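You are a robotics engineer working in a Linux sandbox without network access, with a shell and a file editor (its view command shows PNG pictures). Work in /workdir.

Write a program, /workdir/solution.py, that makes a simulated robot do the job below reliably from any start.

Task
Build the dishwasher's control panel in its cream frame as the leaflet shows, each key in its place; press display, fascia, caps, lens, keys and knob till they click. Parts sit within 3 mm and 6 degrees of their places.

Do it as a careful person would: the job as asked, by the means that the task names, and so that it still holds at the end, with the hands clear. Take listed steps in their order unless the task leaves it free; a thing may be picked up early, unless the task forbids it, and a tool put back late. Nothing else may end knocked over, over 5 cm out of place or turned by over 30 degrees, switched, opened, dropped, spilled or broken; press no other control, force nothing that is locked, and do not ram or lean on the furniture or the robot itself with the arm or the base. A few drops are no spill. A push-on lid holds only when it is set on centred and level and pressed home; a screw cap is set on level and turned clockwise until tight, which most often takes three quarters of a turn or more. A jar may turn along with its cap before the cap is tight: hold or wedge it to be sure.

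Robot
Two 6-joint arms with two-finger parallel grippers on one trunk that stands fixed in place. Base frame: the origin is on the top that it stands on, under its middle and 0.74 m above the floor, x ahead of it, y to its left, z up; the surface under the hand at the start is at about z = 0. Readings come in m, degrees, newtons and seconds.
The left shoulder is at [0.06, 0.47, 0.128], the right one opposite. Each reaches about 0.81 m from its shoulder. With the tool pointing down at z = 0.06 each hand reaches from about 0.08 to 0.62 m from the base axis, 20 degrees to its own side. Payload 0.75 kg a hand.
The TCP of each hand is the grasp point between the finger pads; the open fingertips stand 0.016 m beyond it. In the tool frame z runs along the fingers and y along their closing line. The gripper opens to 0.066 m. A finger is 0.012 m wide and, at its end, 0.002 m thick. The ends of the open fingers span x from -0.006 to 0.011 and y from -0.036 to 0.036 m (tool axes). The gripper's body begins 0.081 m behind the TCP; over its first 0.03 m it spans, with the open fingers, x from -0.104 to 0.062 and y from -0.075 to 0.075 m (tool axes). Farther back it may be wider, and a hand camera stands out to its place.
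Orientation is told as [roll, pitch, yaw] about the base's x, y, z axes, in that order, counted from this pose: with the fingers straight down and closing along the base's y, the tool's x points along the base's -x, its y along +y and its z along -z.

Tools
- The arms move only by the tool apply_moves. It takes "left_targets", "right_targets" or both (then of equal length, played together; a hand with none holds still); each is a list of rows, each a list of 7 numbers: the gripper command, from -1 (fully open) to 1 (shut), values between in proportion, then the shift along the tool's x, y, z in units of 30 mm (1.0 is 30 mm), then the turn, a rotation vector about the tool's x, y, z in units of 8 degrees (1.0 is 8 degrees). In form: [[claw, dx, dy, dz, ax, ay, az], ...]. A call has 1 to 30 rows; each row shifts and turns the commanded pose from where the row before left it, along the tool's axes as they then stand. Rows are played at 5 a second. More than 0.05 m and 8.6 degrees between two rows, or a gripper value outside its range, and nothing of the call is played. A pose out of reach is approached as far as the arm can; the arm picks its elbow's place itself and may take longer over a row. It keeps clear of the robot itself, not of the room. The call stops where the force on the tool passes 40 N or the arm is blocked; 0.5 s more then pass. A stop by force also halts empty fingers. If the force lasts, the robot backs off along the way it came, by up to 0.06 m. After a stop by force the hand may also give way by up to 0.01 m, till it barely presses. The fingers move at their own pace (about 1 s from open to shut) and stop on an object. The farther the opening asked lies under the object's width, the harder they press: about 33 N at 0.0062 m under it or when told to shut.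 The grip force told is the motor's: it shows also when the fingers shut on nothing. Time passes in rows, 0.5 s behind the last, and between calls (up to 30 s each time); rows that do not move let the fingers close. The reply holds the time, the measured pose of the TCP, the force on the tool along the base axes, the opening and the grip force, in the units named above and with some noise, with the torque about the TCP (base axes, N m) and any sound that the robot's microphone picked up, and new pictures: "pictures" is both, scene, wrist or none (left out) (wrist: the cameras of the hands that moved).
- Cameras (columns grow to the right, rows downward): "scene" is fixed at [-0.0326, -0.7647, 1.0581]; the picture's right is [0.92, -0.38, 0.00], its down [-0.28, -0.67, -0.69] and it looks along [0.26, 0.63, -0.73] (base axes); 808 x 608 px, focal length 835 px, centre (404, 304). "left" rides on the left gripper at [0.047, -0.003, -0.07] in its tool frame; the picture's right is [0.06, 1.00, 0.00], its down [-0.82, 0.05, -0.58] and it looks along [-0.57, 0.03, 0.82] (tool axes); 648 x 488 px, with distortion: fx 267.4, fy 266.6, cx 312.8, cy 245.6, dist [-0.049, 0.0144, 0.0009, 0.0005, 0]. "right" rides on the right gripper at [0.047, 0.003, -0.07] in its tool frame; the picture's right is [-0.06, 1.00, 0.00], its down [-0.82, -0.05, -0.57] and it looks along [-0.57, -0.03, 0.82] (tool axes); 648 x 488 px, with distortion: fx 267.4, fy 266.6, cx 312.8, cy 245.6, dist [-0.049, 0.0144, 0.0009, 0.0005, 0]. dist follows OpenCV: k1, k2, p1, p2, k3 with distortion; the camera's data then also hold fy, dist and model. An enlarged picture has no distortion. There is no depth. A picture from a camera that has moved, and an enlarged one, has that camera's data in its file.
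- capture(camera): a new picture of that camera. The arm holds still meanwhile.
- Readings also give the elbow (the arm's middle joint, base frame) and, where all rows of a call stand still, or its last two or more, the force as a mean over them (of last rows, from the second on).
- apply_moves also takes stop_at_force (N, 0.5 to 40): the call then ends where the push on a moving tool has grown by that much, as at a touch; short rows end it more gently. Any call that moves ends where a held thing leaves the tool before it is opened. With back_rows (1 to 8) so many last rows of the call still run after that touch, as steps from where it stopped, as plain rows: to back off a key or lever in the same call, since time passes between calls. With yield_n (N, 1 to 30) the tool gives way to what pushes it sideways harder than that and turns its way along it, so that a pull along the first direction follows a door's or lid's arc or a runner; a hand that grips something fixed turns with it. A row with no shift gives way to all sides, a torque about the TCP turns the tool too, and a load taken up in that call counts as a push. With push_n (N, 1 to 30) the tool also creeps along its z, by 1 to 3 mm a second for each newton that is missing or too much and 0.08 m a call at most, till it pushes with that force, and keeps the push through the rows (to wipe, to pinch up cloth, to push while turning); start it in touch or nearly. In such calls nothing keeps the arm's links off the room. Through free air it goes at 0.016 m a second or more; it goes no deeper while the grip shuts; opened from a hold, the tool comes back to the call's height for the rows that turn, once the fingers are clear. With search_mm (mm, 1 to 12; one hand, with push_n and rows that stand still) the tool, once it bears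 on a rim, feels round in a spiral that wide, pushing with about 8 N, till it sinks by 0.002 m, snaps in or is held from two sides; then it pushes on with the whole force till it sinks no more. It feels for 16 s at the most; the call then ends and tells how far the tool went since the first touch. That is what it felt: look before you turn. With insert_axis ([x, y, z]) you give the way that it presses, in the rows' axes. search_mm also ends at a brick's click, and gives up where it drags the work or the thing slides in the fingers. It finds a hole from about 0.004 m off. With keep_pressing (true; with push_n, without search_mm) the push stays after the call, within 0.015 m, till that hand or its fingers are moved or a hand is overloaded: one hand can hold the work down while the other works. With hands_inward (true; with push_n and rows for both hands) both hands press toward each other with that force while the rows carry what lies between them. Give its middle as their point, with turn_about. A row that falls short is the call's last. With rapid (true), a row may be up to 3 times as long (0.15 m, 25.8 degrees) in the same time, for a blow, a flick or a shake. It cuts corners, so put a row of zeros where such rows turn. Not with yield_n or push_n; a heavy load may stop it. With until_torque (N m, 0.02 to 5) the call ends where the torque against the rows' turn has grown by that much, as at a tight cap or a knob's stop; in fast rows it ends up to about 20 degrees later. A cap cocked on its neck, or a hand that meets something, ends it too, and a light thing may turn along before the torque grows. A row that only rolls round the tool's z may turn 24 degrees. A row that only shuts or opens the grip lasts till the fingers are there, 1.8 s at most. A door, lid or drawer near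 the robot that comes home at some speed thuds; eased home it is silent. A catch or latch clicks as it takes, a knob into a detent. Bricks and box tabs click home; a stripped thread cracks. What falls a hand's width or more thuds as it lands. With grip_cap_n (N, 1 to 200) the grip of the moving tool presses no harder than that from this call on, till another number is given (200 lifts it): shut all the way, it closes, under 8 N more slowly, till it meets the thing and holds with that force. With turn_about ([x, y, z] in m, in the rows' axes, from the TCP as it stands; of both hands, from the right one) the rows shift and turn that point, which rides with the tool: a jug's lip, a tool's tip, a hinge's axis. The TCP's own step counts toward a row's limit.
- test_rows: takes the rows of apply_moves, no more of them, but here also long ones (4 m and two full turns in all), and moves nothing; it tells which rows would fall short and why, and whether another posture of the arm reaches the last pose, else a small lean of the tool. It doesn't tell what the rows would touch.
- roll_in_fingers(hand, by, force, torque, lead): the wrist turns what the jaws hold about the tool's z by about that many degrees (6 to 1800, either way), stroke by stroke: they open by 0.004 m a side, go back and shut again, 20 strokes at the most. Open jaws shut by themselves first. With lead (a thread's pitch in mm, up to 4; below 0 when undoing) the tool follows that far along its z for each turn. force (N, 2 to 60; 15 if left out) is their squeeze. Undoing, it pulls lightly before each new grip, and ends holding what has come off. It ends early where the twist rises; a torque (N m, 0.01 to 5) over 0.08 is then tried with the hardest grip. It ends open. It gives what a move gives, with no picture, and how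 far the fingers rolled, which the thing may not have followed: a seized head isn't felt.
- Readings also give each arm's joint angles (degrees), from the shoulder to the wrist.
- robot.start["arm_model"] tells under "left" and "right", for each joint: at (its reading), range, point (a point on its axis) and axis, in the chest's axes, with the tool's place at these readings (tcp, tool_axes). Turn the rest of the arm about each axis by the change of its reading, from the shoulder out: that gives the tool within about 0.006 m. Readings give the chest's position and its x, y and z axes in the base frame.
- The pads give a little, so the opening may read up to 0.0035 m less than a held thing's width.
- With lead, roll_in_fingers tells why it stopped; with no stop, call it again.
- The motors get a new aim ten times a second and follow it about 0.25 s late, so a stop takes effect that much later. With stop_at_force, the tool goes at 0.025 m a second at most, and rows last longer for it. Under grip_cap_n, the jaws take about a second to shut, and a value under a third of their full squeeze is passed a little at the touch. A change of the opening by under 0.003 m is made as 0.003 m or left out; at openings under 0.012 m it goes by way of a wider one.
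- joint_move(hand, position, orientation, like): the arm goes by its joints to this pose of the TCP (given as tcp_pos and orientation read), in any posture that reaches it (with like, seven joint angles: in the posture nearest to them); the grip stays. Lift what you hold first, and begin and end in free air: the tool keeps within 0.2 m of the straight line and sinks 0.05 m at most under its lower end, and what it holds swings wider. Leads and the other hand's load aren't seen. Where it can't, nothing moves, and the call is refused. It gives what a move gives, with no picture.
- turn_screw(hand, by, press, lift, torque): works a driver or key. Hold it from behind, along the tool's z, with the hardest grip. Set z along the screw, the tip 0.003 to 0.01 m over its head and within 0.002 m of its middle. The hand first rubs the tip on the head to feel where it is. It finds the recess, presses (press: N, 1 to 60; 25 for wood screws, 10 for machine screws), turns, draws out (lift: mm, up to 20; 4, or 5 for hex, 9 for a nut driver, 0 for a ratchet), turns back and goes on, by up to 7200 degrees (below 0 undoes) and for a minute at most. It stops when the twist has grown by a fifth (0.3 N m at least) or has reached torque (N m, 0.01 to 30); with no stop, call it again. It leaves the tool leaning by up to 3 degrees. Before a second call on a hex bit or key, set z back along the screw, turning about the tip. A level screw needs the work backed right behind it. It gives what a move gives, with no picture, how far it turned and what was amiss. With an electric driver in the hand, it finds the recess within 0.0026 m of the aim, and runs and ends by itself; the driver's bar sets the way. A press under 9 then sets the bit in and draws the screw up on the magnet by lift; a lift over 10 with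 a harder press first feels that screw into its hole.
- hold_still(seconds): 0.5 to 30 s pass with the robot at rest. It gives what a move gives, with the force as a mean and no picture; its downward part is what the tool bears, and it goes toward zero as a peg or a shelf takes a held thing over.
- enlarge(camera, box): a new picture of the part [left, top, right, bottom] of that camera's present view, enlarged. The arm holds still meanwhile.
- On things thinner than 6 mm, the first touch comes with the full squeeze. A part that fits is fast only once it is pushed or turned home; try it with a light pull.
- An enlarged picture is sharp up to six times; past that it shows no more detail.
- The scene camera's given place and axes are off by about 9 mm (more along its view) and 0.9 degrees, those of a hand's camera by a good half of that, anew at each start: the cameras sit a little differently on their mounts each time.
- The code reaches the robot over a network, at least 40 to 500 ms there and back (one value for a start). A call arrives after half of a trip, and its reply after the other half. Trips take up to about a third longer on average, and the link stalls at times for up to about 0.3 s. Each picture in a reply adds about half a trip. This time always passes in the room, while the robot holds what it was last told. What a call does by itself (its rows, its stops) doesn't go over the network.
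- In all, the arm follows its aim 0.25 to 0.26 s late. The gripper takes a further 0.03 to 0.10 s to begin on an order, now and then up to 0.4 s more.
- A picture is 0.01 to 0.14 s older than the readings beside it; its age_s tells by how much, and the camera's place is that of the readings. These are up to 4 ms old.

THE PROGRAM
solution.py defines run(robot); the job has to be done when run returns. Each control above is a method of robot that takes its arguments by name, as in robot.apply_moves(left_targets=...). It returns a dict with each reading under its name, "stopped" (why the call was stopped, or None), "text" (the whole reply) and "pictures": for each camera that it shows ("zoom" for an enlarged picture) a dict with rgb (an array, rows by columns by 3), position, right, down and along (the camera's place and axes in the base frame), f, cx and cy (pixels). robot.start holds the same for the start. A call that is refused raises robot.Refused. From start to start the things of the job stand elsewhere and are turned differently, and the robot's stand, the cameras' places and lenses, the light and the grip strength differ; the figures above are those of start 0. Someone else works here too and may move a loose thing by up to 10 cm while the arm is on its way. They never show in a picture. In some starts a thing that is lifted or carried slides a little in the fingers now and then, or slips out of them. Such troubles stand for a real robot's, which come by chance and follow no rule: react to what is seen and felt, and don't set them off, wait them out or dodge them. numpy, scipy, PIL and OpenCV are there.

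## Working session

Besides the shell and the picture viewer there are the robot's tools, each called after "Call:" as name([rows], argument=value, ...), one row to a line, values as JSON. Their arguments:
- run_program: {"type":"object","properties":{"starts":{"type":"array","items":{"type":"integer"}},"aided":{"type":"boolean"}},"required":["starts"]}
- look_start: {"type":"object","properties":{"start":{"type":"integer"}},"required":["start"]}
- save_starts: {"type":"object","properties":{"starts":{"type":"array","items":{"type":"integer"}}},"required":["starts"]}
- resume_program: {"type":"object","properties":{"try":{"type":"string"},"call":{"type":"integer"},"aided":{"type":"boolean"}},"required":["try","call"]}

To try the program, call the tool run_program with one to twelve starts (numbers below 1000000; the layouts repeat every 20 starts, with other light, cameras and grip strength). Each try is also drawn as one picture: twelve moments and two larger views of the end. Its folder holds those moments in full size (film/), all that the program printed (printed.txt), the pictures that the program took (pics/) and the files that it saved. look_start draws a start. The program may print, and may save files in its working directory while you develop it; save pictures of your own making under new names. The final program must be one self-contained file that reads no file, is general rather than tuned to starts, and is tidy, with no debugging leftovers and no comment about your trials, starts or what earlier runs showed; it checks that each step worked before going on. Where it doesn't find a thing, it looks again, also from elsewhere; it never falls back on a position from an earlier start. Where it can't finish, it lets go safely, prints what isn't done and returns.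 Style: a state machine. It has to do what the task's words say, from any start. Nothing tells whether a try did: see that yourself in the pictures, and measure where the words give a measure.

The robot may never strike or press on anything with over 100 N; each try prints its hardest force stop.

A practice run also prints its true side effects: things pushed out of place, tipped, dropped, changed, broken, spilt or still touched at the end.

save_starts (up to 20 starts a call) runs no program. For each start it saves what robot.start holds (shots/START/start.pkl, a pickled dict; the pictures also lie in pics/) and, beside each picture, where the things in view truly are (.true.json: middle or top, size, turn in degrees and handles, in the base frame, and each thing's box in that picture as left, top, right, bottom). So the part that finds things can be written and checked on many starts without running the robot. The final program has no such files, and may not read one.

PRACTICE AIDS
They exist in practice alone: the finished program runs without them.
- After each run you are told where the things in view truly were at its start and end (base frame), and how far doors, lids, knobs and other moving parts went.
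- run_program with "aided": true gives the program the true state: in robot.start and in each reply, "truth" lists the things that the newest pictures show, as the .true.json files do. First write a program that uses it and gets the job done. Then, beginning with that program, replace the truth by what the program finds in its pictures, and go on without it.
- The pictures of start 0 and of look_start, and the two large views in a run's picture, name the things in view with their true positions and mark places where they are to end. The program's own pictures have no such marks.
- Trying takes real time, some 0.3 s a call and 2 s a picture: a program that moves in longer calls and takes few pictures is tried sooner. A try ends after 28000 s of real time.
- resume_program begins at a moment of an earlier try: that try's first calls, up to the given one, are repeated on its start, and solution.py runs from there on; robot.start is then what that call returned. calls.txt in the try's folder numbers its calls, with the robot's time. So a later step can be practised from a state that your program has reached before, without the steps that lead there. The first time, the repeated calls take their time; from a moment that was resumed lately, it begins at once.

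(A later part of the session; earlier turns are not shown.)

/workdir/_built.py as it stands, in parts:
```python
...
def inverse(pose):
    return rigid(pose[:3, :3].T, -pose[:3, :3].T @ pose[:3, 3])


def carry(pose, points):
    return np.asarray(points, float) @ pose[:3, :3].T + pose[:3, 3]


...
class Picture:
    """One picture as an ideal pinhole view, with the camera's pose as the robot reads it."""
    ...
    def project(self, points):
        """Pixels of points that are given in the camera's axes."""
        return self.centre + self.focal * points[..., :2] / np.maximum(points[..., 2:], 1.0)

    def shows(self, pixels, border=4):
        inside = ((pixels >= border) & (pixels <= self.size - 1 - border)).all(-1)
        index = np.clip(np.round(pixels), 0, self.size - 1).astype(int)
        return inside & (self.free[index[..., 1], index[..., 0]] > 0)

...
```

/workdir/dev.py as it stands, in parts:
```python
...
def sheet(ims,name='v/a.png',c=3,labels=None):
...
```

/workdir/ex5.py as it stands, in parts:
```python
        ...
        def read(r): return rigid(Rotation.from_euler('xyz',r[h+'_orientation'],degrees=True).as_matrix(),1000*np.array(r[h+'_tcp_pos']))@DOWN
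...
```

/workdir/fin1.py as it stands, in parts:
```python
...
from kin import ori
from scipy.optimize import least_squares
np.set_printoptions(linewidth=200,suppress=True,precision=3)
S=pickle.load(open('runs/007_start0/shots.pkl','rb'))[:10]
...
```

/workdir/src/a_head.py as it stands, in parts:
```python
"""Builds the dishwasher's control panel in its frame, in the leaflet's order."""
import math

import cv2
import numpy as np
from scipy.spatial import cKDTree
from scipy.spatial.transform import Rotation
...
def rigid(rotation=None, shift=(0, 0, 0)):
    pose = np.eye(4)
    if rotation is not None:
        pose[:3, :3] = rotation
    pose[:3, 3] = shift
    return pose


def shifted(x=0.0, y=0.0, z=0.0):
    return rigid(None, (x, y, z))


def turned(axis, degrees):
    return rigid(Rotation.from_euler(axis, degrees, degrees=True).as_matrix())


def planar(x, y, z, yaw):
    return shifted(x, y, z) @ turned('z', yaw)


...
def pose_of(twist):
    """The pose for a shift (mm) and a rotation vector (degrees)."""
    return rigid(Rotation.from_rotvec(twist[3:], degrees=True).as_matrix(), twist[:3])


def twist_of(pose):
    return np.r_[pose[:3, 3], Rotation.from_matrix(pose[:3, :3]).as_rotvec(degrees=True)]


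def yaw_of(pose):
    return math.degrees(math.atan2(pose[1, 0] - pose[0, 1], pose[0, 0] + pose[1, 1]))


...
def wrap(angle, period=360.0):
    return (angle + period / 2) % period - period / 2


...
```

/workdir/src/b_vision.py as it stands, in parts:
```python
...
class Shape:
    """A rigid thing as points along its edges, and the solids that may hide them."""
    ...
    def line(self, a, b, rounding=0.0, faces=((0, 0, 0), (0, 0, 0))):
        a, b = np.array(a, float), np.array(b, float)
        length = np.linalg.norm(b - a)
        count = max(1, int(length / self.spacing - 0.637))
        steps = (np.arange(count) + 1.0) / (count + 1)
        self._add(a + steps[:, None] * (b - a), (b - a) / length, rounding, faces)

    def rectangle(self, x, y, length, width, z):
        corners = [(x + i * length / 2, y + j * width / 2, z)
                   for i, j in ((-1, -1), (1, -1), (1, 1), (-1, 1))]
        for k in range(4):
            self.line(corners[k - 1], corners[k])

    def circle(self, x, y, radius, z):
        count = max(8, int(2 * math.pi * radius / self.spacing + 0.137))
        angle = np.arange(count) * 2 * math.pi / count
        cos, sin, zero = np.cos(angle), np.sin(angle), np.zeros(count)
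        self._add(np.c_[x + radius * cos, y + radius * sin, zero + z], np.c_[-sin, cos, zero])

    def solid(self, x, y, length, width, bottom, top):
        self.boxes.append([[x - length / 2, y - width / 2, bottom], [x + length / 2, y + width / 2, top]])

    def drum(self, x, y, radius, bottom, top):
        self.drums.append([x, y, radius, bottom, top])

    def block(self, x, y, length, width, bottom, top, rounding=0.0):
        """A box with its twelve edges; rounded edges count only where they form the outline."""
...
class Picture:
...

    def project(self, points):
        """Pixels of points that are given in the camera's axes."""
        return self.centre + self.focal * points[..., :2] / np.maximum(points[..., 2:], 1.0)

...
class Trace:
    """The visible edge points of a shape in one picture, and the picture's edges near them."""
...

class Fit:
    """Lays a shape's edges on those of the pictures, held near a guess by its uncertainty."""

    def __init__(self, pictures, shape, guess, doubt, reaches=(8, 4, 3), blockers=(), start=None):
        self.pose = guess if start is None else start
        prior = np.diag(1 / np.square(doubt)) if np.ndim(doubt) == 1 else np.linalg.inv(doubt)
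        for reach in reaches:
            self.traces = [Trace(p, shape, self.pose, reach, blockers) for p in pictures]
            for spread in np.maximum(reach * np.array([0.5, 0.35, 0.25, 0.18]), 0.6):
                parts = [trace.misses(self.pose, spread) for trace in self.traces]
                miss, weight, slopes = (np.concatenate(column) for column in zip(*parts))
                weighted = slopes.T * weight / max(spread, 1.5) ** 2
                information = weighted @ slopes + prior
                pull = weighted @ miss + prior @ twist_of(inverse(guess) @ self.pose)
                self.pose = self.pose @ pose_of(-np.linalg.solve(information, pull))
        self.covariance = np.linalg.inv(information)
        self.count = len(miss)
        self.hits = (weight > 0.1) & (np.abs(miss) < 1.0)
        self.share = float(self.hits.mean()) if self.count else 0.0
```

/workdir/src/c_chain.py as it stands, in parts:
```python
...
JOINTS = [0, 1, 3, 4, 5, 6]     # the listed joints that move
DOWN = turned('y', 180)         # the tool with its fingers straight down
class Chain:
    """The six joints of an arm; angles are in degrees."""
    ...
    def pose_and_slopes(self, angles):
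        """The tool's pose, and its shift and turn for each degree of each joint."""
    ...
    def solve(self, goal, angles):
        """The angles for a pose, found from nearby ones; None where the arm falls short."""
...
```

Call:
run_program(starts=[0,1])

```text
start 0: the program ran to its end; ended at 281 s after 105 calls; force stops 0; side effects: none; picture: runs/009_start0/film.png
truly, at the start (base frame, m): circuit board middle [0.408, 0.305, 0.05], turned -90.0 degrees; light guide middle [0.323, 0.43, 0.028], turned -90.0 degrees; dial ring middle [0.485, -0.115, 0.025], turned -90.0 degrees; display module middle [0.323, 0.32, 0.028], turned -90.0 degrees; panel fascia middle [0.408, -0.135, 0.032], turned -90.0 degrees; end cap middle [0.408, 0.48, 0.031], turned -90.0 degrees; end cap middle [0.408, -0.31, 0.031], turned -90.0 degrees; display lens middle [0.481, 0.385, 0.027], turned -90.0 degrees; power key middle [0.323, -0.27, 0.029], turned -90.0 degrees; option key middle [0.323, -0.12, 0.029], turned -90.0 degrees; option key middle [0.323, -0.22, 0.029], turned -90.0 degrees; option key middle [0.323, -0.32, 0.029], turned -90.0 degrees; start key middle [0.323, -0.17, 0.029], turned -90.0 degrees; programme knob middle [0.485, -0.205, 0.031], turned -90.0 degrees; panel frame middle [0.278, 0.085, 0.033], turned -90.0 degrees; panel kit board middle [0.363, 0.085, 0.016], turned -90.0 degrees
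truly, at the end (base frame, m): circuit board middle [0.408, 0.305, 0.05], turned -90.0 degrees; light guide middle [0.323, 0.43, 0.028], turned -90.0 degrees; dial ring middle [0.485, -0.115, 0.025], turned -90.0 degrees; display module middle [0.323, 0.32, 0.028], turned -90.0 degrees; panel fascia middle [0.408, -0.135, 0.032], turned -90.0 degrees; end cap middle [0.408, 0.48, 0.031], turned -90.0 degrees; end cap middle [0.408, -0.31, 0.031], turned -90.0 degrees; display lens middle [0.481, 0.385, 0.027], turned -90.0 degrees; power key middle [0.323, -0.27, 0.029], turned -90.0 degrees; option key middle [0.323, -0.12, 0.029], turned -90.0 degrees; option key middle [0.323, -0.22, 0.029], turned -90.0 degrees; option key middle [0.323, -0.32, 0.029], turned -90.0 degrees; start key middle [0.323, -0.17, 0.029], turned -90.0 degrees; programme knob middle [0.485, -0.205, 0.031], turned -90.0 degrees; panel frame middle [0.278, 0.085, 0.033], turned -90.0 degrees; panel kit board middle [0.363, 0.085, 0.016], turned -90.0 degrees
one
[[0.67 0.96 1.42 0.13 0.15 0.23]
 [0.7  1.29 0.86 0.17 0.13 0.33]
 [1.07 1.03 1.07 0.14 0.09 0.24]
 [0.15 0.1  0.3  0.09 0.06 0.  ]]
d1
[[0.61 0.54 2.1  0.14 0.15 0.24]
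 [0.66 0.36 0.98 0.19 0.21 0.08]
 [0.76 0.44 0.94 0.11 0.16 0.16]
 [0.16 0.12 0.36 0.06 0.06 0.06]]
d2
[[0.36 1.09 1.15 0.11 0.21 0.2 ]
 [0.82 0.96 1.81 0.15 0.24 0.06]
 [0.71 0.6  1.62 0.09 0.23 0.24]
 [0.13 0.09 0.21 0.   0.04 0.04]]
big
[[0.73 0.39 1.57 0.12 0.06 0.06]
 [0.66 0.39 1.65 0.15 0.12 0.09]
 [0.96 0.49 1.62 0.11 0.19 0.12]
 [0.13 0.18 0.35 0.   0.06 0.04]]
0 [-0.2  -0.09 -0.1  -0.02]
1 [-0.87  0.56 -0.88  0.46]
2 [-0.49  0.46 -0.5   0.36]
3 [-0.23  0.16 -0.35  0.33]
4 [-0.32  0.2  -0.17  0.29]
5 [0.06 0.25 0.15 0.24]

start 1: the program ran to its end; ended at 272 s after 105 calls; force stops 0; side effects: none; picture: runs/009_start1/film.png
truly, at the start (base frame, m): circuit board middle [0.408, 0.255, 0.05], turned -90.0 degrees; light guide middle [0.323, 0.38, 0.028], turned -90.0 degrees; dial ring middle [0.485, -0.165, 0.025], turned -90.0 degrees; display module middle [0.323, 0.27, 0.028], turned -90.0 degrees; panel fascia middle [0.408, -0.185, 0.032], turned -90.0 degrees; end cap middle [0.408, 0.43, 0.031], turned -90.0 degrees; end cap middle [0.408, -0.36, 0.031], turned -90.0 degrees; display lens middle [0.481, 0.335, 0.027], turned -90.0 degrees; power key middle [0.323, -0.32, 0.029], turned -90.0 degrees; option key middle [0.323, -0.17, 0.029], turned -90.0 degrees; option key middle [0.323, -0.27, 0.029], turned -90.0 degrees; option key middle [0.323, -0.37, 0.029], turned -90.0 degrees; start key middle [0.323, -0.22, 0.029], turned -90.0 degrees; programme knob middle [0.485, -0.255, 0.031], turned -90.0 degrees; panel frame middle [0.278, 0.035, 0.033], turned -90.0 degrees; panel kit board middle [0.363, 0.035, 0.016], turned -90.0 degrees
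truly, at the end (base frame, m): circuit board middle [0.408, 0.255, 0.05], turned -90.0 degrees; light guide middle [0.323, 0.38, 0.028], turned -90.0 degrees; dial ring middle [0.485, -0.165, 0.025], turned -90.0 degrees; display module middle [0.323, 0.27, 0.028], turned -90.0 degrees; panel fascia middle [0.408, -0.185, 0.032], turned -90.0 degrees; end cap middle [0.408, 0.43, 0.031], turned -90.0 degrees; end cap middle [0.408, -0.36, 0.031], turned -90.0 degrees; display lens middle [0.481, 0.335, 0.027], turned -90.0 degrees; power key middle [0.323, -0.32, 0.029], turned -90.0 degrees; option key middle [0.323, -0.17, 0.029], turned -90.0 degrees; option key middle [0.323, -0.27, 0.029], turned -90.0 degrees; option key middle [0.323, -0.37, 0.029], turned -90.0 degrees; start key middle [0.323, -0.22, 0.029], turned -90.0 degrees; programme knob middle [0.485, -0.255, 0.031], turned -90.0 degrees; panel frame middle [0.278, 0.035, 0.033], turned -90.0 degrees; panel kit board middle [0.363, 0.035, 0.016], turned -90.0 degrees
one
[[0.69 0.93 1.33 0.06 0.12 0.12]
 [0.83 0.79 0.58 0.11 0.11 0.16]
 [0.91 0.73 0.54 0.12 0.1  0.31]
 [0.29 0.21 0.32 0.06 0.11 0.13]]
d1
[[0.79 0.57 0.92 0.24 0.19 0.11]
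 [0.92 0.85 0.62 0.16 0.27 0.11]
 [0.59 0.66 0.82 0.19 0.21 0.14]
 [0.15 0.13 0.28 0.   0.06 0.04]]
d2
[[0.46 0.64 0.55 0.11 0.12 0.16]
 [0.92 0.62 1.08 0.16 0.16 0.21]
 [1.29 0.56 1.34 0.19 0.26 0.13]
 [0.29 0.24 0.28 0.06 0.12 0.04]]
big
[[0.66 0.53 1.39 0.11 0.11 0.17]
 [1.02 0.8  1.3  0.08 0.17 0.19]
 [1.03 0.75 1.53 0.11 0.15 0.12]
 [0.19 0.2  0.33 0.04 0.06 0.  ]]
0 [0.01 0.15 0.02 0.23]
1 [-0.73  0.8  -0.62  0.82]
2 [-0.34  0.23 -0.55  0.39]
3 [-0.14  0.37 -0.26  0.05]
4 [-0.55 -0.05 -0.41 -0.24]
5 [-0.01  0.46 -0.34  0.21]
```

```bash
cd /workdir && ls -l --time-style=full-iso runs/009_start*/{solution.py,log.pkl,film.png} | cut -c30-; python3 -c "
import pickle,numpy as np
np.set_printoptions(precision=2,suppress=True,linewidth=200)
for s in (0,1):
  L=pickle.load(open(f'runs/009_start{s}/log.pkl','rb'))
  for n in ('one','d1','d2','big'):
    a=np.array([l[2] for l in L if l[0]==n]);r=np.array([l[3] for l in L if l[0]==n]);x=r*np.sign(a)
    print(s,n,'mean',x.mean(0),'std',x.std(0))
"; sed -n 1,12p runs/009_start0/calls.txt | cut -c1-200
```

```text
218 1970-01-01 00:00:00.000000000 +0000 runs/009_start0/film.png
722 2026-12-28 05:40:09.595361969 +0000 runs/009_start0/log.pkl
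855 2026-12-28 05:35:16.289269210 +0000 runs/009_start0/solution.py
742 1970-01-01 00:00:00.000000000 +0000 runs/009_start1/film.png
722 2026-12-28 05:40:09.643083740 +0000 runs/009_start1/log.pkl
855 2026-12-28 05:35:16.192725396 +0000 runs/009_start1/solution.py
0 one mean [0.09 0.01 0.18 0.06 0.06 0.06] std [0.11 0.16 0.22 0.14 0.16 0.22]
0 d1 mean [ 0.02 -0.08  0.01  0.04  0.02 -0.02] std [0.06 0.17 0.1  0.09 0.18 0.19]
0 d2 mean [0.01 0.05 0.1  0.01 0.08 0.07] std [0.1  0.11 0.19 0.08 0.14 0.21]
0 big mean [0.04 0.16 0.14 0.05 0.07 0.01] std [0.04 0.11 0.16 0.1  0.22 0.11]
1 one mean [ 0.09 -0.05  0.    0.03  0.03  0.09] std [0.08 0.17 0.15 0.09 0.11 0.12]
1 d1 mean [ 0.01 -0.04  0.    0.04  0.07  0.03] std [0.06 0.18 0.16 0.11 0.26 0.15]
1 d2 mean [0.04 0.04 0.06 0.04 0.18 0.16] std [0.09 0.11 0.12 0.12 0.14 0.17]
1 big mean [0.01 0.17 0.07 0.03 0.13 0.05] std [0.08 0.13 0.13 0.08 0.18 0.14]
1 4.7 s apply_moves
2 6.5 s apply_moves
3 8.1 s apply_moves
4 9.6 s apply_moves
5 13.2 s hold_still
6 15.2 s apply_moves
7 16.8 s apply_moves
8 18.3 s apply_moves
9 22.0 s hold_still
10 23.9 s apply_moves
11 25.4 s apply_moves
12 27.0 s apply_moves
```

```bash
cd /workdir && python3 -c "
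import json;p=json.load(open('params.json'));print({k:round(v,1) for k,v in p.items()})"; python3 cal1.py | grep -A1 -E '^(left|right|1 \[ *-?[0-9]*\.[0-9]+ )' | cut -c1-220; cat > t1.py <<'E'
from dev import *
S=pickle.load(open('runs/006_start0/shots.pkl','rb'));K=pickle.load(open('kitposes.pkl','rb'))
def crop(P,half,n=3):
    out=[]
    for i,s in enumerate(S):
        for d in s['pics']:
            p=Picture(d); c=carry(inverse(p.pose)@K[i],P); uv=p.project(c); r=half*p.focal/c[2]
            if c[2]>0 and p.shows(uv,int(r*0.6)):
                M=np.array([[r/160,0,uv[0]-r],[0,r/160,uv[1]-r]])
                im=cv2.warpAffine(p.rgb,M,(320,320),flags=cv2.INTER_CUBIC|cv2.WARP_INVERSE_MAP)
                if im[120:200,120:200].mean()>25: out.append((r,(255*(np.clip(im,0,255)/255)**0.7).astype('uint8')[::-1,::-1,::-1].copy()))
    out.sort(key=lambda a:-a[0]); return [o[1] for o in out[:n]]
if __name__=='__main__':
  sheet(crop((58,-17,8),14,3)+crop((-129,-17,8),14,2)+crop((-395,130,9),35,2)+crop((290,207,9),25,1)+crop((255,45,7),14,2)+crop((-235,45,6),35,2)+crop((-300,203,5),40,1)+crop((-110,130,30),25,2),c=5)
E
python3 t1.py
```

```text
{'f_L': 320, 'f_W': 58, 'f_H': 22, 'f_wall': 2.9, 'f_notch': 18.3, 'f_floor': 2.9, 'f_pin': 137.8, 'f_pout': 143.5, 'f_pH': 21.9, 'f_end': 157.1, 'f_r1': 35.0, 'f_r2': 115.1, 'f_r3': 35.0, 'f_r4': 115.1, 'f_rw': 3.8, 'f_rH': 8.0, 'b_L': 269.9, 'b_W': 45.8, 'b_T': 1.4, 'b_h1x': -129.1, 'b_h2x': 58.2, 'b_hy': -17.0, 'b_hr': 2.5, 'b_gx': -74.9, 'b_gy': 13.0, 'b_gL': 101.2, 'b_gW': 14.2, 'b_gl': 97.2, 'b_gw': 10.1, 'b_gH': 3.9, 'b_dx': 18.1, 'b_dy': 2.0, 'b_dL': 61.2, 'b_dW': 27.2, 'b_dl': 57.1, 'b_dw': 23.1, 'b_dH': 4.0, 'b_s1': -119.0, 'b_s2': -88.0, 'b_s3': -62.0, 'b_s4': -36.0, 'b_s5': 70.0, 'b_sy': -8.9, 'b_sw': 8.0, 'b_sH': 4.3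, 'b_cx': 70.1, 'b_cy': 11.0, 'b_cL': 16.5, 'b_cW': 12.6, 'b_cH': 1.0, 'b_ex': 109.8, 'b_ew': 13.7, 'b_eH': 7.5, 'a_L': 278.9, 'a_W': 58.2, 'a_H': 15.7, 'a_B': 8.7, 'a_M': 8.7, 'a_k1': -118.9, 'a_k2': -88.0, 'a_k3': -62.0, 'a_k4': -36.0, 'a_k5': 69.9, 'a_ky': -9.1, 'a_kL': 20.9, 'a_kW': 15.0, 'a_kF': 8.7, 'a_d1': -114.9, 'a_d2': -88.5, 'a_d3': -61.5, 'a_d4': -35.0, 'a_dy': 13.0, 'a_dr': 1.9, 'a_dz': 16.1, 'a_lx': 18.0, 'a_ly': 2.0, 'a_lL': 66.9, 'a_lW': 31.1, 'a_lF': 8.7, 'a_wL': 55.8, 'a_wW': 21.9, 'a_bx': 110.3, 'a_br': 15.7, 'a_bH': 20.4, 'a_hr': 4.8, 'k_L': 20.1, 'k_W': 14.2, 'k_H': 14.1, 'k_r': 1.6, 'k_B': 2.6, 'k_bL': 19.2, 'k_bW': 13.4, 'd_L': 55.9, 'd_W': 22.0, 'd_H': 11.2, 'd_B': 0.7, 'g_L': 96.1, 'g_W': 9.1, 'g_H': 7.9, 'l_L': 66.0, 'l_W': 29.6, 'l_H': 7.9, 'c_L': 21.4, 'c_W': 59.2, 'c_H': 18.8, 'c_B': 6.0, 'c_r': 6.4, 'r_R': 23.0, 'r_r': 16.6, 'r_H': 6.7, 'n_R': 17.3, 'n_H': 17.7, 'kit_L': 860, 'kit_W': 320, 'fs_left': -0.6, 'fs_right': -2.6, 'bx': 0.0, 'by': -0.1}
left mount [ 47.59  -3.56 -71.1  -28.06 -26.43  83.68] [0.39 0.38 0.35 0.03 0.03 0.03] fk-tool [0.24 0.2  0.29 0.06 0.06 0.07]
0 [ 0.22 -0.4   0.5   0.4  -1.51  2.02  3.6   2.49 -3.23  0.61 -0.19 -0.56  0.    0.    0.    0.    0.    0.  ]
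--
1 [ 0.2  -0.07  2.29  0.47 -1.73  2.01  3.59  2.96 -4.01  0.53 -0.2  -0.51 -0.    0.29  2.18  0.   -2.71 -0.01]
rms [1.91 3.01 1.93 0.96 0.48 0.28]
--
right mount [ 46.96   3.64 -70.36 -26.87 -28.52  90.15] [0.44 0.3  0.38 0.03 0.04 0.02] fk-tool [0.13 0.33 0.27 0.05 0.06 0.05]
0 [ 0.62  0.59 -1.07 -2.26  1.86  2.8  -5.22 -2.66  7.06 -0.14  0.5   0.7   0.    0.    0.    0.    0.    0.  ]
--
1 [ 0.64  1.01 -2.67 -2.29  1.87  2.85 -5.24 -2.47  7.25 -0.14  0.52  0.7   0.    0.35 -2.07  0.02  0.18 -0.01]
rms [0.62 0.69 0.49 0.2  0.16 0.13]
```

View /workdir/v/a.png

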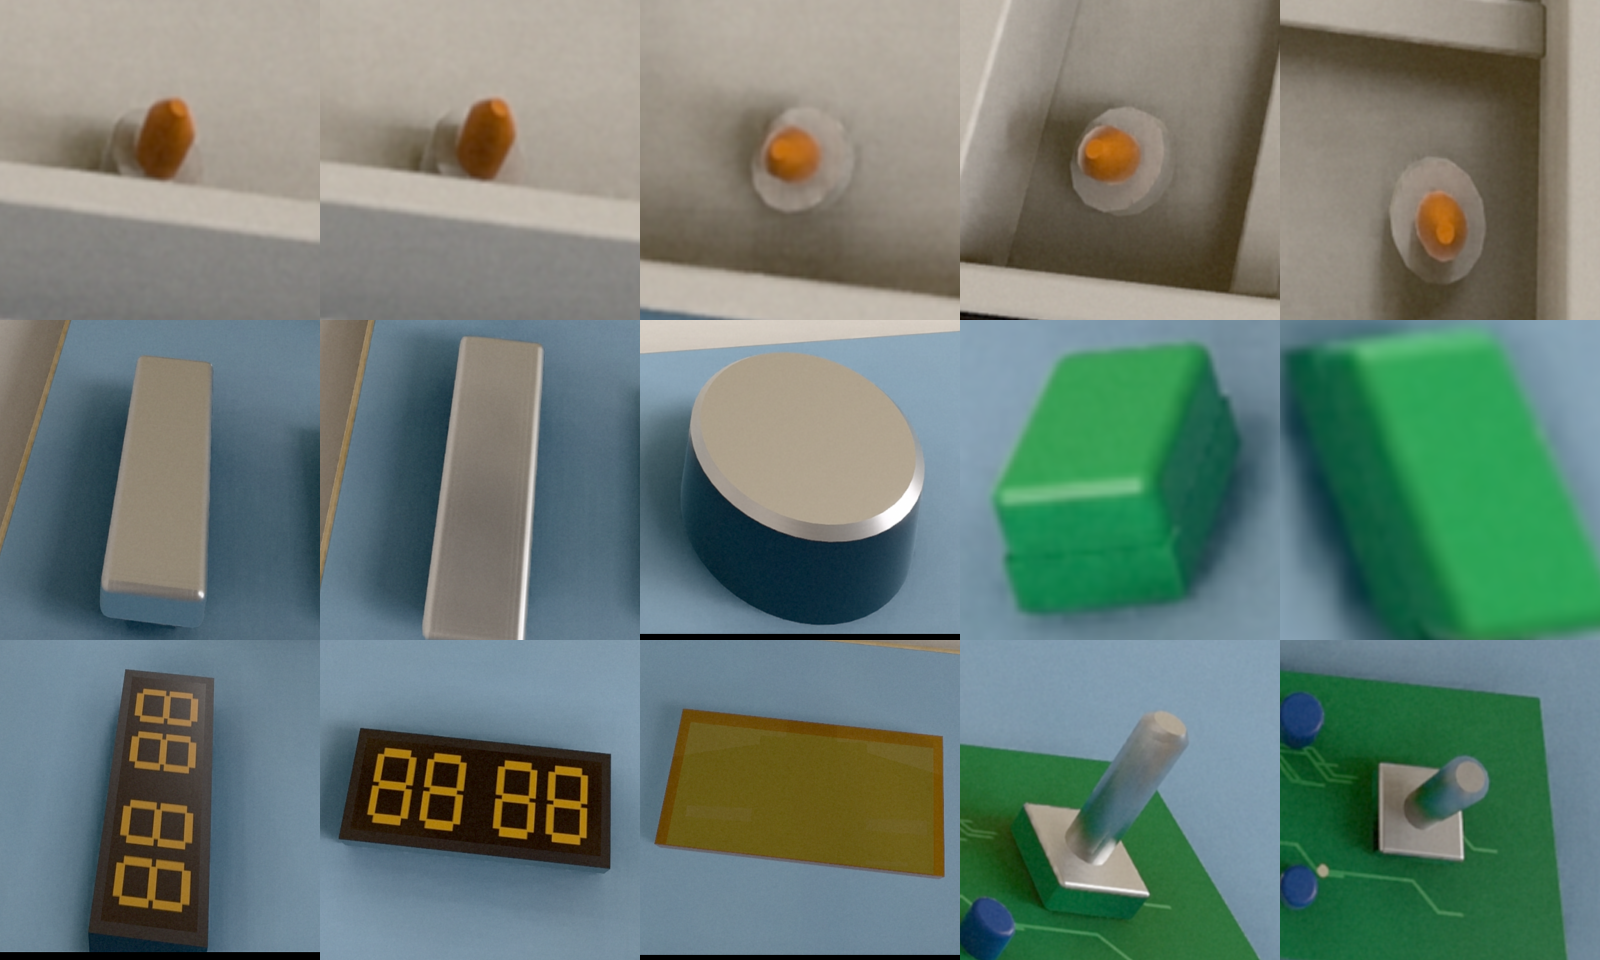

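```bash
cd /workdir && python3 - <<'E'
s=open('src/b_vision.py').read()
s=s.replace('''    def project(self, points):
        """Pixels of points''','''    def seen_from(self, pose):
        other = copy.copy(self)
        other.pose = pose
        return other

    def blank(self, outline):
        """Marks a polygon, given in the camera's axes, as being in the way."""
        corners = np.round(self.project(outline)).astype(np.int32)
        cv2.fillPoly(self.free, [corners], 0)
        cv2.polylines(self.free, [corners], True, 0, 5 + int(self.focal / 90))

    def grain(self, blur):
        """The direction of the edges, as doubled angles that count by their clearness."""
        across, down = (cv2.Sobel(self.rgb, cv2.CV_32F, *order) / 8 for order in ((1, 0), (0, 1)))
        terms = [(across * across).sum(2), (down * down).sum(2), (across * down).sum(2)]
        xx, yy, xy = np.array(terms) / (terms[0] + terms[1] + 16)
        return cv2.GaussianBlur(np.dstack([xx - yy, 2 * xy]) * self.free[..., None], (0, 0), blur)

    def project(self, points):
        """Pixels of points''')
s=s.replace('''class Fit:
''','''def best_pose(picture, shape, guess, candidates, blur, blockers=()):
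    """Of many poses near a guess, the one whose edges lie best on the picture's."""
    trace = Trace(picture, shape, guess, 1, blockers)
    if not len(trace.index):
        return guess
    step = max(1, len(trace.index) // 200)
    points, (nx, ny) = trace.points[::step], trace.normals[::step].T
    views = (inverse(picture.pose) @ candidates).astype(np.float32)
    ahead = points.astype(np.float32) @ views[:, :3, :3].transpose(0, 2, 1) + views[:, None, :3, 3]
    grain = cv2.remap(picture.grain(blur), picture.project(ahead).astype(np.float32), None, cv2.INTER_NEAREST)
    return candidates[np.argmax(grain[..., 0] @ (nx * nx - ny * ny) + grain[..., 1] @ (2 * nx * ny))]


class Fit:
''')
open('src/b_vision.py','w').write(s)
s=open('src/a_head.py').read()
s=s.replace('import math\n','import copy\nimport itertools\nimport math\nfrom dataclasses import dataclass\n').replace('from scipy.spatial import cKDTree','from scipy.optimize import least_squares\nfrom scipy.spatial import cKDTree')
s=s.replace('''def yaw_of(''','''def grid_of(spans, steps):
    """All poses whose six twist values lie within the spans, a step apart."""
    ticks = [np.arange(-(span // step), span // step + 1) * step for span, step in zip(spans, steps)]
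    twists = np.array(list(itertools.product(*ticks)), float)
    poses = np.tile(np.eye(4), (len(twists), 1, 1))
    poses[:, :3, :3] = Rotation.from_rotvec(twists[:, 3:], degrees=True).as_matrix()
    poses[:, :3, 3] = twists[:, :3]
    return poses


def yaw_of(''')
open('src/a_head.py','w').write(s)
E
git init -q 2>/dev/null; mv src/c_chain.py src/d_chain.py
cat > src/c_models.py <<'E'


# ---------------------------------------------------------------- the kit's parts
# Each part's origin is the middle of its foot; x runs along the panel, toward the knob.

KEY_PLACES = (-119, -88, -62, -36, 70)
KEY_ROW = -9
PINS = ((-129, -17), (58, -17))
SHAFT = 110
FASCIA_TOP = 15.7


def frame_shape():
    shape = Shape(2.0)
    shape.solid(0, 0, 320, 58, 0, 3)
    for i in (-1, 1):
        for x, half in ((160, 29), (157.1, 26), (143.5, 26), (137.7, 26)):
            shape.line((i * x, -half, 22), (i * x, half, 22))
        shape.solid(i * 158.55, 0, 2.9, 58, 0, 22)
        shape.solid(i * 140.6, 0, 5.8, 52, 0, 22)
        for rib in (35, 115):
            shape.solid(i * rib, 0, 4, 52, 0, 8)
            for side in (-2, 2):
                shape.line((i * rib + side, -26, 8), (i * rib + side, 26, 8))
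        for j in (-1, 1):
            shape.solid(i * 89.15, j * 27.55, 141.7, 2.9, 0, 22)
            for a, b, y in ((18.3, 160, 29), (18.3, 137.7, 26.1), (143.5, 157.1, 26.1)):
                shape.line((i * a, j * y, 22), (i * b, j * y, 22))
            for y in (29, 26.1):
                shape.line((i * 18.3, j * y, 3), (i * 18.3, j * y, 22))
            shape.line((i * 18.3, j * 29, 22), (i * 18.3, j * 26.1, 22))
        shape.line((-18.3, i * 29, 3), (18.3, i * 29, 3))
        shape.line((-125, i * 29, 0), (125, i * 29, 0))
    return shape


def board_shape():
    shape, top = Shape(), 1.5
    shape.block(0, 0, 270, 46, 0, top)
    for x, y in PINS:
        shape.circle(x, y, 2.5, top)
    for x, y, length, width in ((-75, 13, 97.1, 10.1), (18, 2, 57.1, 23.1)):
        shape.rectangle(x, y, length, width, top + 4)
        shape.rectangle(x, y, length + 4, width + 4, top + 4)
        for i in (-1, 1):
            shape.solid(x + i * (length / 2 + 1), y, 2, width + 4, top, top + 4)
            shape.solid(x, y + i * (width / 2 + 1), length + 4, 2, top, top + 4)
    pieces = [(x, KEY_ROW, 8, 8, 4.3) for x in KEY_PLACES] + [(SHAFT, 0, 13.7, 13.7, 7.5)]
    for x, y, length, width, height in pieces:
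        shape.rectangle(x, y, length, width, top + height)
        shape.solid(x, y, length, width, top, top + height)
    posts = [(x, KEY_ROW, 1.8, 10) for x in KEY_PLACES] + [(SHAFT, 0, 3, 38.5), (88, 12, 4, 9), (90, -13, 3, 7)]
    for x, y, radius, height in posts:
        shape.drum(x, y, radius, top, top + height)
    return shape


def fascia_shape():
    """The plate is solid but for the window, through which the display shows."""
    shape, top = Shape(), FASCIA_TOP
    shape.block(0, 0, 279, 58, top - 7, top)
    shape.boxes.clear()
    for low, length, width in ((top - 9, 56, 22), (top - 7, 67, 31)):
        high = top - 7 if low < top - 7 else top
        for a, b in ((-139.5, 18 - length / 2), (18 + length / 2, 139.5)):
            shape.solid((a + b) / 2, 0, b - a, 58, low, high)
        for a, b in ((-29, 2 - width / 2), (2 + width / 2, 29)):
            shape.solid(0, (a + b) / 2, 279, b - a, low, high)
        shape.rectangle(18, 2, length, width, high)
    for x in KEY_PLACES:
        shape.rectangle(x, KEY_ROW, 21, 15, top)
    for x in (-115, -88.4, -61.6, -35):
        shape.circle(x, 13, 1.95, top + 0.4)
    shape.circle(SHAFT, 0, 15.8, top + 4.5)
    shape.circle(SHAFT, 0, 4.85, top + 4.5)
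    shape.drum(SHAFT, 0, 15.8, top, top + 4.5)
    return shape


def block_shape(length, width, bottom, top, rounding=0.0):
    shape = Shape(1.0)
    shape.block(0, 0, length, width, bottom, top, rounding)
    return shape


def guide_shape():
    shape = block_shape(96, 9, 0, 8)
    for x in (-40, -13.3, 13.3, 40):
        shape.drum(x, 0, 2.5, 8, 12)
    return shape


def key_shape():
    shape = block_shape(20, 14, 1.0, 14, 1.5)
    shape.solid(0, 0, 20, 14, 1.5, 7)
    return shape


def ring_shape():
    shape = Shape(1.0)
    shape.circle(0, 0, 23, 6.4)
    shape.circle(0, 0, 16.6, 6.4)
    return shape


def knob_shape():
    shape = Shape(1.0)
    shape.circle(0, 0, 16.8, 18)
    shape.drum(0, 0, 17.5, 0, 17)
    return shape


def finger_shape(opening):
    """The edges that the hand's camera sees of the fingers, from the middle of their tips."""
    shape = Shape(1.0)
    for side in (-1, 1):
        far, inner, outer, near = finger_outline(opening, side, 25)[:4], None, None, None
    return shape
E
python3 - <<'E'
s=open('/workdir/src/c_models.py').read()
i=s.index('def finger_shape')
s=s[:i]+'''def finger_corners(opening, side):
    """A finger's outline in the hand's camera, from the middle of the tips, far edge first."""
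    y = opening / 2 - 0.1
    corners = [(-16, y + 3.06, -30), (-5.1, y, 0), (5.1, y, 0), (5.1, y + 1.2, 0), (9.4, y + 12.1, -23)]
    return np.array(corners) * (1, side, 1)


def finger_shape(opening):
    shape = Shape(1.0)
    for side in (-1, 1):
        corners = finger_corners(opening, side)
        for k in (0, 1, 3):
            shape.line(corners[k], corners[k + 1])
    return shape


def finger_shadow(opening, side):
    """A polygon that covers a whole finger as the hand's camera sees it."""
    corners = finger_corners(opening, side)
    root, out = corners[1] + 3 * (corners[0] - corners[1]), (0, 300 * side, 0)
    return np.vstack([root, corners[1:], corners[-1] + out, root + out])
'''
open('/workdir/src/c_models.py','w').write(s)
E
cat > src/e_arm.py <<'E'


# ---------------------------------------------------------------- an arm

TIPS = shifted(4.0, 0, 16.0)    # the middle of the fingertips, from the TCP
WIDE_OPEN = 66.0
ROW_UNITS = np.array([30, 30, 30, 8, 8, 8])


class Trouble(Exception):
    """A step has not worked."""


class Arm:
    """An arm with its camera. Its poses are those of the fingertips, with the readings' errors taken out."""

    def __init__(self, robot, side):
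        self.robot, self.side = robot, side
        start = robot.start
        chest = rigid(np.array(start['chest axes']).T, 1000 * np.array(start['chest position']))
        self.chain = Chain(start['arm_model'][side], chest)
        self.angles = self.chain.home
        self._read(start)
        self.aim = self.told        # the commanded pose, less the arm's droop
        self.claw = -1.0
        self.friction = np.array([0.15, 0.7, 0.42, 0.2, 0.2, 0.15])    # how far each joint trails its aim
        self.heading = np.zeros(6)  # which way each joint went last
        self.told_mount = inverse(self.told) @ Picture(start['pictures'][side]).pose
        self.set_errors(np.zeros(17))

    def set_errors(self, errors):
        """Takes the errors of the arm's foot (4), its joints (5), its sag (2) and the camera's mount (6)."""
        self.errors = errors
        self.foot = planar(*errors[:4])
        self.mount = inverse(TIPS) @ self.told_mount @ pose_of(errors[11:])

    def _bend(self, angles):
        levers = self.chain.pose_and_slopes(angles)[1][2, 1:3] / math.radians(400)
        return np.r_[0, self.errors[4:9]] + np.r_[0, self.errors[9:11] * levers, 0, 0, 0]

    def pose_at(self, angles):
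        return self.foot @ self.chain.pose(angles + self._bend(angles)) @ TIPS

    @property
    def pose(self):
        return self.pose_at(self.angles)

    def angles_for(self, pose, near=None):
        """The joint readings that put the fingertips at a pose; None where it is out of reach."""
        goal = inverse(self.foot) @ pose @ inverse(TIPS)
        if near is None:
            near = self.chain.home.copy()
            home, slopes = self.chain.pose_and_slopes(near)
            near[5] += yaw_of(inverse(home) @ goal) * (slopes[3:, 5] @ home[:3, 2])
        angles = self.chain.solve(goal, near)
        if angles is None:
            return None
        angles = angles - self._bend(angles - self._bend(angles))
        angles[5] = wrap(angles[5])
        low, high = self.chain.limits.T
        return angles if ((angles > low + 2) & (angles < high - 2)).all() else None

    def reaches(self, pose, bend=40):
        """Whether a pose can be had with the elbow still well bent."""
        angles = self.angles_for(pose)
        return angles is not None and angles[2] > bend

    # ---- calls

    def _read(self, reply):
        turn = Rotation.from_euler('xyz', reply[self.side + '_orientation'], degrees=True).as_matrix()
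        self.told = rigid(turn, 1000 * np.array(reply[self.side + '_tcp_pos'])) @ DOWN
        listed = np.array(reply[self.side + '_joint angles'])[JOINTS]
        angles = self.chain.solve(self.told, listed)
        self.angles = listed if angles is None else angles
        self.opening = 1000 * reply[self.side + '_opening']
        self.force = np.array(reply[self.side + '_force'])
        self.text, self.stopped = reply['text'], reply['stopped']

    def play(self, aims, **options):
        """Commands the TCP through poses; tells whether it was stopped on the way."""
        rows = []
        for aim in aims:
            twist = twist_of(inverse(self.aim) @ aim)
            count = int(max(np.linalg.norm(twist[:3]) / 49, np.linalg.norm(twist[3:]) / 8.5)) + 1
            part = pose_of(twist / count)
            for step in [part] * (count - 1) + [inverse(np.linalg.matrix_power(part, count - 1)) @ pose_of(twist)]:
                rows.append([self.claw] + (twist_of(step) / ROW_UNITS).tolist())
            self.aim = aim
        for first in range(0, len(rows), 30):
            try:
                reply = self.robot.apply_moves(**{self.side + '_targets': rows[first:first + 30]}, **options)
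            except self.robot.Refused as refusal:
                self.aim = self.told
                raise Trouble(f'a move was refused ({refusal})') from None
            self._read(reply)
            if self.stopped:
                self.aim = self.told
                return True
        return False

    # ---- moves

    def _way(self, start, angles, goal, pace):
        """Joint angles along a straight way."""
        end = self.angles_for(goal)
        if end is None:
            raise Trouble(f'the {self.side} hand cannot reach {np.round(goal[:3, 3])}')
        shift = goal[:3, 3] - start[:3, 3]
        swing = np.linalg.norm(self.chain.pose_and_slopes(angles)[1][3:] @ (end - angles))
        count = int(max(np.linalg.norm(shift) / pace, swing / 7.5)) + 1
        way = []
        for share in np.arange(1, count) / count:
            near = angles + share * (end - angles)
            between = self.angles_for(rigid(self.pose_at(near)[:3, :3], start[:3, 3] + share * shift), near)
            way.append(near if between is None else between)
        return way + [end]

    def move(self, *goals, pace=40.0, **options):
        """Goes straight from pose to pose, leading each joint by its friction, and ends with them slack."""
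        start, way = self.pose, [self.angles]
        for goal in goals:
            way += self._way(start, way[-1], goal, pace)
            way.append(way[-1])
            start = goal
        way.append(way[-1])
        aims, heading = [], np.zeros(6)
        for before, angles in zip(way, way[1:]):
            heading = np.where(np.abs(angles - before) > 0.03, np.sign(angles - before), heading)
            aims.append(self.chain.pose(angles + heading * self.friction))
        stopped = self.play(aims + [self.chain.pose(way[-1])], **options)
        self.slack = (heading, way[-1] - way[0], self.angles - way[-1])
        if not stopped and np.linalg.norm(self.told[:3, 3] - self.aim[:3, 3]) < 6:
            self.aim = self.told
        return stopped

    def settle(self, goal, across=0.6, turn=0.3, height=1.5, tries=6):
        """Repeats a small move in free air till the readings are close; learns the friction meanwhile."""
        for _ in range(tries):
            miss = twist_of(inverse(rigid(None, goal[:3, 3])) @ self.pose @ inverse(rigid(goal[:3, :3])))
            if np.abs(miss[:2]).max() < across and abs(miss[2]) < height and abs(miss[5]) < turn:
                return True
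            before = self.slack[0]
            self.move(goal)
            heading, _, overshoot = self.slack
            self.friction += np.clip(0.06 * overshoot * (before * heading < 0) * -heading, -0.03, 0.03)
        return False

    def set_opening(self, opening, **options):
        self.claw = float(np.clip(1 - 2 * opening / WIDE_OPEN, -1, 1))
        self.play([self.aim] * 2, **options)

    # ---- pictures

    def _placed(self, data):
        picture = Picture(data)
        picture.pose = self.pose @ self.mount @ inverse(self.told @ self.told_mount) @ picture.pose
        view = inverse(picture.pose) @ self.pose
        for side in (-1, 1):
            picture.blank(clip_ahead(carry(view, finger_shadow(self.opening, side))))
        return picture

    def capture(self):
        reply = self.robot.capture(camera=self.side)
        if self.side + '_tcp_pos' in reply:
            self._read(reply)
        data = reply['pictures'][self.side]
        self.lens = data['f'], np.array([data['cx'], data['cy']]), np.array(data['rgb'].shape[1::-1])
        return self._placed(data)

    def enlarge(self, points):
        """An enlarged picture of the region round some points."""
        focal, centre, size = self.lens
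        ahead = carry(inverse(self.pose @ self.mount), points)
        pixels = centre + focal * ahead[:, :2] / np.maximum(ahead[:, 2:], 10)
        low, high = np.clip([pixels.min(0), pixels.max(0)], 0, size)
        half = size / 2 * np.clip(((high - low) / size).max(), 0.25, 1)
        middle = np.clip((low + high) / 2, half, size - half)
        box = np.r_[middle - half, middle + half].astype(int).tolist()
        return self._placed(self.robot.enlarge(camera=self.side, box=box)['pictures']['zoom'])


def clip_ahead(polygon, near=5.0):
    """The part of a polygon that lies in front of the camera."""
    kept = []
    for a, b in zip(np.roll(polygon, 1, 0), polygon):
        if (a[2] > near) != (b[2] > near):
            kept.append(a + (b - a) * (near - a[2]) / (b[2] - a[2]))
        if b[2] > near:
            kept.append(b)
    return np.array(kept)
E
cat > src/f_calibration.py <<'E'


# ---------------------------------------------------------------- calibration

ERROR_SIZES = np.array([25, 25, 4, 4] + [2.5] * 5 + [0.7, 0.7] + [6] * 3 + [1] * 3)
FRAME = frame_shape()


def whitener(covariance):
    return np.linalg.inv(np.linalg.cholesky(covariance))


class Calibration:
    """Finds an arm's errors from views of the frame and of its own fingertips."""

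    def __init__(self, arm, frame):
        self.arm, self.frame = arm, frame
        self.views, self.pictures, self.tips = [], [], None

    def add(self, picture):
        """Takes in a picture from the present pose; tells whether the frame was found in it."""
        arm = self.arm
        self._measure_tips(picture)
        swings = picture.pose @ grid_of((0, 0, 0, 5, 5, 5), (1, 1, 1, 0.5, 0.5, 1)) @ inverse(picture.pose)
        rough = best_pose(picture, FRAME, self.frame, swings @ self.frame, 2.0)
        fits = [Fit([picture], FRAME, rough @ shifted(z=lift), (10, 10, 10, 4, 4, 4), (8, 6, 4, 3))
                for lift in (0, -8, 8)]
        fit = max(fits, key=lambda fit: fit.share)
        self.last = fit
        if fit.share < 0.6 or fit.count < 100:
            return False
        floor = np.diag(np.square([0.4, 0.4, 0.4, 0.15, 0.1, 0.1]))
        self.views.append((arm.angles, inverse(picture.pose) @ fit.pose, whitener(fit.covariance + floor)))
        arm.set_errors(least_squares(self._misses, arm.errors, loss='soft_l1', f_scale=2, x_scale=ERROR_SIZES).x)
        return True

    def _measure_tips(self, picture):
        if self.tips is not None and len(self.pictures) >= 4:
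            return
        self.pictures.append(picture.seen_from(np.eye(4)))
        self.pictures[-1].free = np.ones_like(picture.free)
        shape, told = finger_shape(WIDE_OPEN), inverse(self.arm.told_mount) @ TIPS
        rough = best_pose(self.pictures[-1], shape, told, told @ grid_of((12, 12, 12, 0, 0, 0), [1.2] * 6), 1.5)
        fit = Fit(self.pictures, shape, told, (8, 8, 8, 1, 1, 1), (5, 3, 3), start=rough)
        if fit.share > 0.6:
            self.tips = fit.pose, whitener(fit.covariance + np.diag(np.square([0.3, 0.2, 0.3, 1, 1, 0.1])))
        else:
            self.pictures.pop()

    def _misses(self, errors):
        arm = self.arm
        arm.set_errors(errors)
        misses = [errors / ERROR_SIZES]
        for angles, seen, weights in self.views:
            misses.append(weights @ twist_of(inverse(arm.pose_at(angles) @ arm.mount @ seen) @ self.frame))
        if self.tips is not None:
            misses.append(self.tips[1] @ twist_of(inverse(arm.mount @ self.tips[0])))
        return np.concatenate(misses)
E
cat > ex6.py <<'E'
import pickle
def hand(x,y,z,yaw,lean=0): return planar(x,y,z,yaw)@turned('y',-lean)@DOWN
def run(robot):
    np.set_printoptions(precision=2,suppress=True,linewidth=200)
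    y0=1000*[t for t in robot.start['truth'] if t['name']=='panel frame'][0]['centre'][1]
    frame=planar(278,y0,22,-90); out={}
    arms={s:Arm(robot,s) for s in ('left','right')}
    arms['right'].move(hand(300,-380,230,0))
    for side,sg in (('left',1),('right',-1)):
        a=arms[side]; cal=Calibration(a,frame); rec=[]
        for x,y,z,yaw,lean in [(300,sg*60+y0/2,170,0,-15),(290,y0+sg*150,80,0,-10),(278,y0+sg*90,110,-sg*90,0),(278,sg*10,90,-sg*90,10),(278,y0+sg*60,120,sg*80,-10),(300,sg*30,70,0,0)]:
            a.move(hand(x,y,z,yaw,lean)); p=a.capture(); ok=cal.add(p)
            rec.append((p,cal.last.pose,a.angles))
            print(side,ok,cal.last.count,round(cal.last.share,2),twist_of(inverse(frame)@cal.last.pose))
        print(a.errors); r=cal._misses(a.errors); print('res',np.sqrt((r[17:-6]**2).mean()).round(2),r[-6:])
        look=[]
        for y in (y0+sg*200,y0+sg*340):
            a.move(hand(400,y,230,0,-30)); look.append(a.capture())
        out[side]=dict(rec=rec,look=look,views=cal.views,tips=cal.tips,errors=a.errors,told_mount=a.told_mount,chain=a.chain,frame=frame)
        a.move(hand(300,sg*380,230,0))
    def flat(o):
        if isinstance(o,(Picture,Chain)): return {k:(np.round(v).astype('uint8') if k=='rgb' else v) for k,v in vars(o).items()}
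        if isinstance(o,dict): return {k:flat(v) for k,v in o.items()}
        if isinstance(o,(list,tuple)): return [flat(v) for v in o]
        return o
    pickle.dump(flat(out),open('cal.pkl','wb'))
E
cat >> dev.py <<'E'
def aspic(d):
    p=Picture.__new__(Picture);p.__dict__.update(d);p.rgb=p.rgb.astype(np.float32);return p
def hand(x,y,z,yaw,lean=0): return planar(x,y,z,yaw)@turned('y',-lean)@DOWN
class Fake:
    Refused=KeyError
    def __init__(s,n): s.start=pickle.load(open(f'/workdir/shots/{n%20}/start.pkl','rb'))
np.set_printoptions(precision=2,suppress=True,linewidth=200)
E
python3 - <<'E'
from dev import *
for n,y0 in ((0,85),(2,-15)):
  for side,sg in (('left',1),('right',-1)):
    a=Arm(Fake(n),side)
    for g in [(300,sg*60+y0/2,170,0,-15),(290,y0+sg*150,80,0,-10),(278,y0+sg*90,110,-sg*90,0),(278,sg*10,90,-sg*90,10),(278,y0+sg*60,120,sg*80,-10),(300,sg*30,70,0,0),(400,y0+sg*200,230,0,-30),(400,y0+sg*340,230,0,-30)]:
        print(side,g,a.angles_for(hand(*g)))
print(hand(0,0,0,0,10)[:3,2])
E
```

```text
left (300, 102.5, 170, 0, -15) [50.77 23.52 66.89 11.75 99.05 51.61]
left (290, 235, 80, 0, -10) [ 40.85   5.58 109.94   6.88  72.24  38.25]
left (278, 175, 110, -90, 0) [ 53.87   5.09 103.57  -0.04  71.38 -36.17]
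left (278, 10, 90, -90, 10) [ 62.9   26.39  76.58   4.86  68.23 -28.61]
left (278, 145, 120, 80, -10) [ 51.57   3.4  104.53   8.23  65.59 128.54]
left (300, 30, 70, 0, 0) [60.96 32.19 70.25  0.04 77.59 60.9 ]
left (400, 285, 230, 0, -30) None
left (400, 425, 230, 0, -30) None
right (300, -17.5, 170, 0, -15) [ 56.47  44.66  30.34  13.58 112.86  60.85]
right (290, -65, 80, 0, -10) [56.16 28.7  74.98  8.41 82.04 54.52]
right (278, -5, 110, 90, 0) [ 65.06  34.2   59.06  -0.01  86.78 -24.99]
right (278, -10, 90, 90, 10) [ 62.92  26.41  76.53   4.87  68.25 -28.59]
right (278, 25, 120, -80, -10) [ 63.6   31.58  62.4    6.08  77.98 142.7 ]
right (300, -30, 70, 0, 0) [60.97 32.23 70.17  0.04 77.62 60.91]
right (400, -115, 230, 0, -30) None
right (400, -255, 230, 0, -30) None
left (300, 52.5, 170, 0, -15) [ 54.32  33.6   50.24  12.59 104.73  56.57]
left (290, 135, 80, 0, -10) [50.98 18.03 92.12  8.01 76.35 48.59]
left (278, 75, 110, -90, 0) [ 61.35  20.6   81.41  -0.03  78.05 -28.69]
left (278, 10, 90, -90, 10) [ 62.93  26.39  76.59   4.85  68.22 -28.58]
left (278, 45, 120, 80, -10) [ 59.63  18.52  83.42   6.88  70.51 137.71]
left (300, 30, 70, 0, 0) [60.98 32.18 70.29  0.04 77.57 60.93]
left (400, 185, 230, 0, -30) None
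left (400, 325, 230, 0, -30) None
right (300, -67.5, 170, 0, -15) [ 53.33  30.24  55.97  12.32 102.63  55.05]
right (290, -165, 80, 0, -10) [48.34 14.02 98.14  7.77 74.7  45.79]
right (278, -105, 110, 90, 0) [ 59.45  15.63  88.92  -0.02  75.49 -30.6 ]
right (278, -10, 90, 90, 10) [ 62.95  26.37  76.61   4.86  68.21 -28.56]
right (278, -75, 120, -80, -10) [ 57.55  13.7   90.55   7.28  68.46 135.25]
right (300, -30, 70, 0, 0) [60.99 32.19 70.26  0.04 77.58 60.93]
right (400, -215, 230, 0, -30) None
right (400, -355, 230, 0, -30) None
[ 0.17  0.   -0.98]
```

```bash
cd /workdir && python3 - <<'E'
s=open('ex6.py').read()
s=s.replace("""for y in (y0+sg*200,y0+sg*340):
            a.move(hand(400,y,230,0,-30)); look.append(a.capture())""","""for x in (300,420):
            a.move(hand(x,y0+sg*280,200,0,0)); look.append(a.capture())""")
s=s.replace("(300,sg*60+y0/2,170,0,-15)","(300,sg*90+y0/2,160,0,-8)")
open('ex6.py','w').write(s)
E
cat src/*.py ex6.py > solution.py; python3 -c "import solution"
```

```text
(no output)
```

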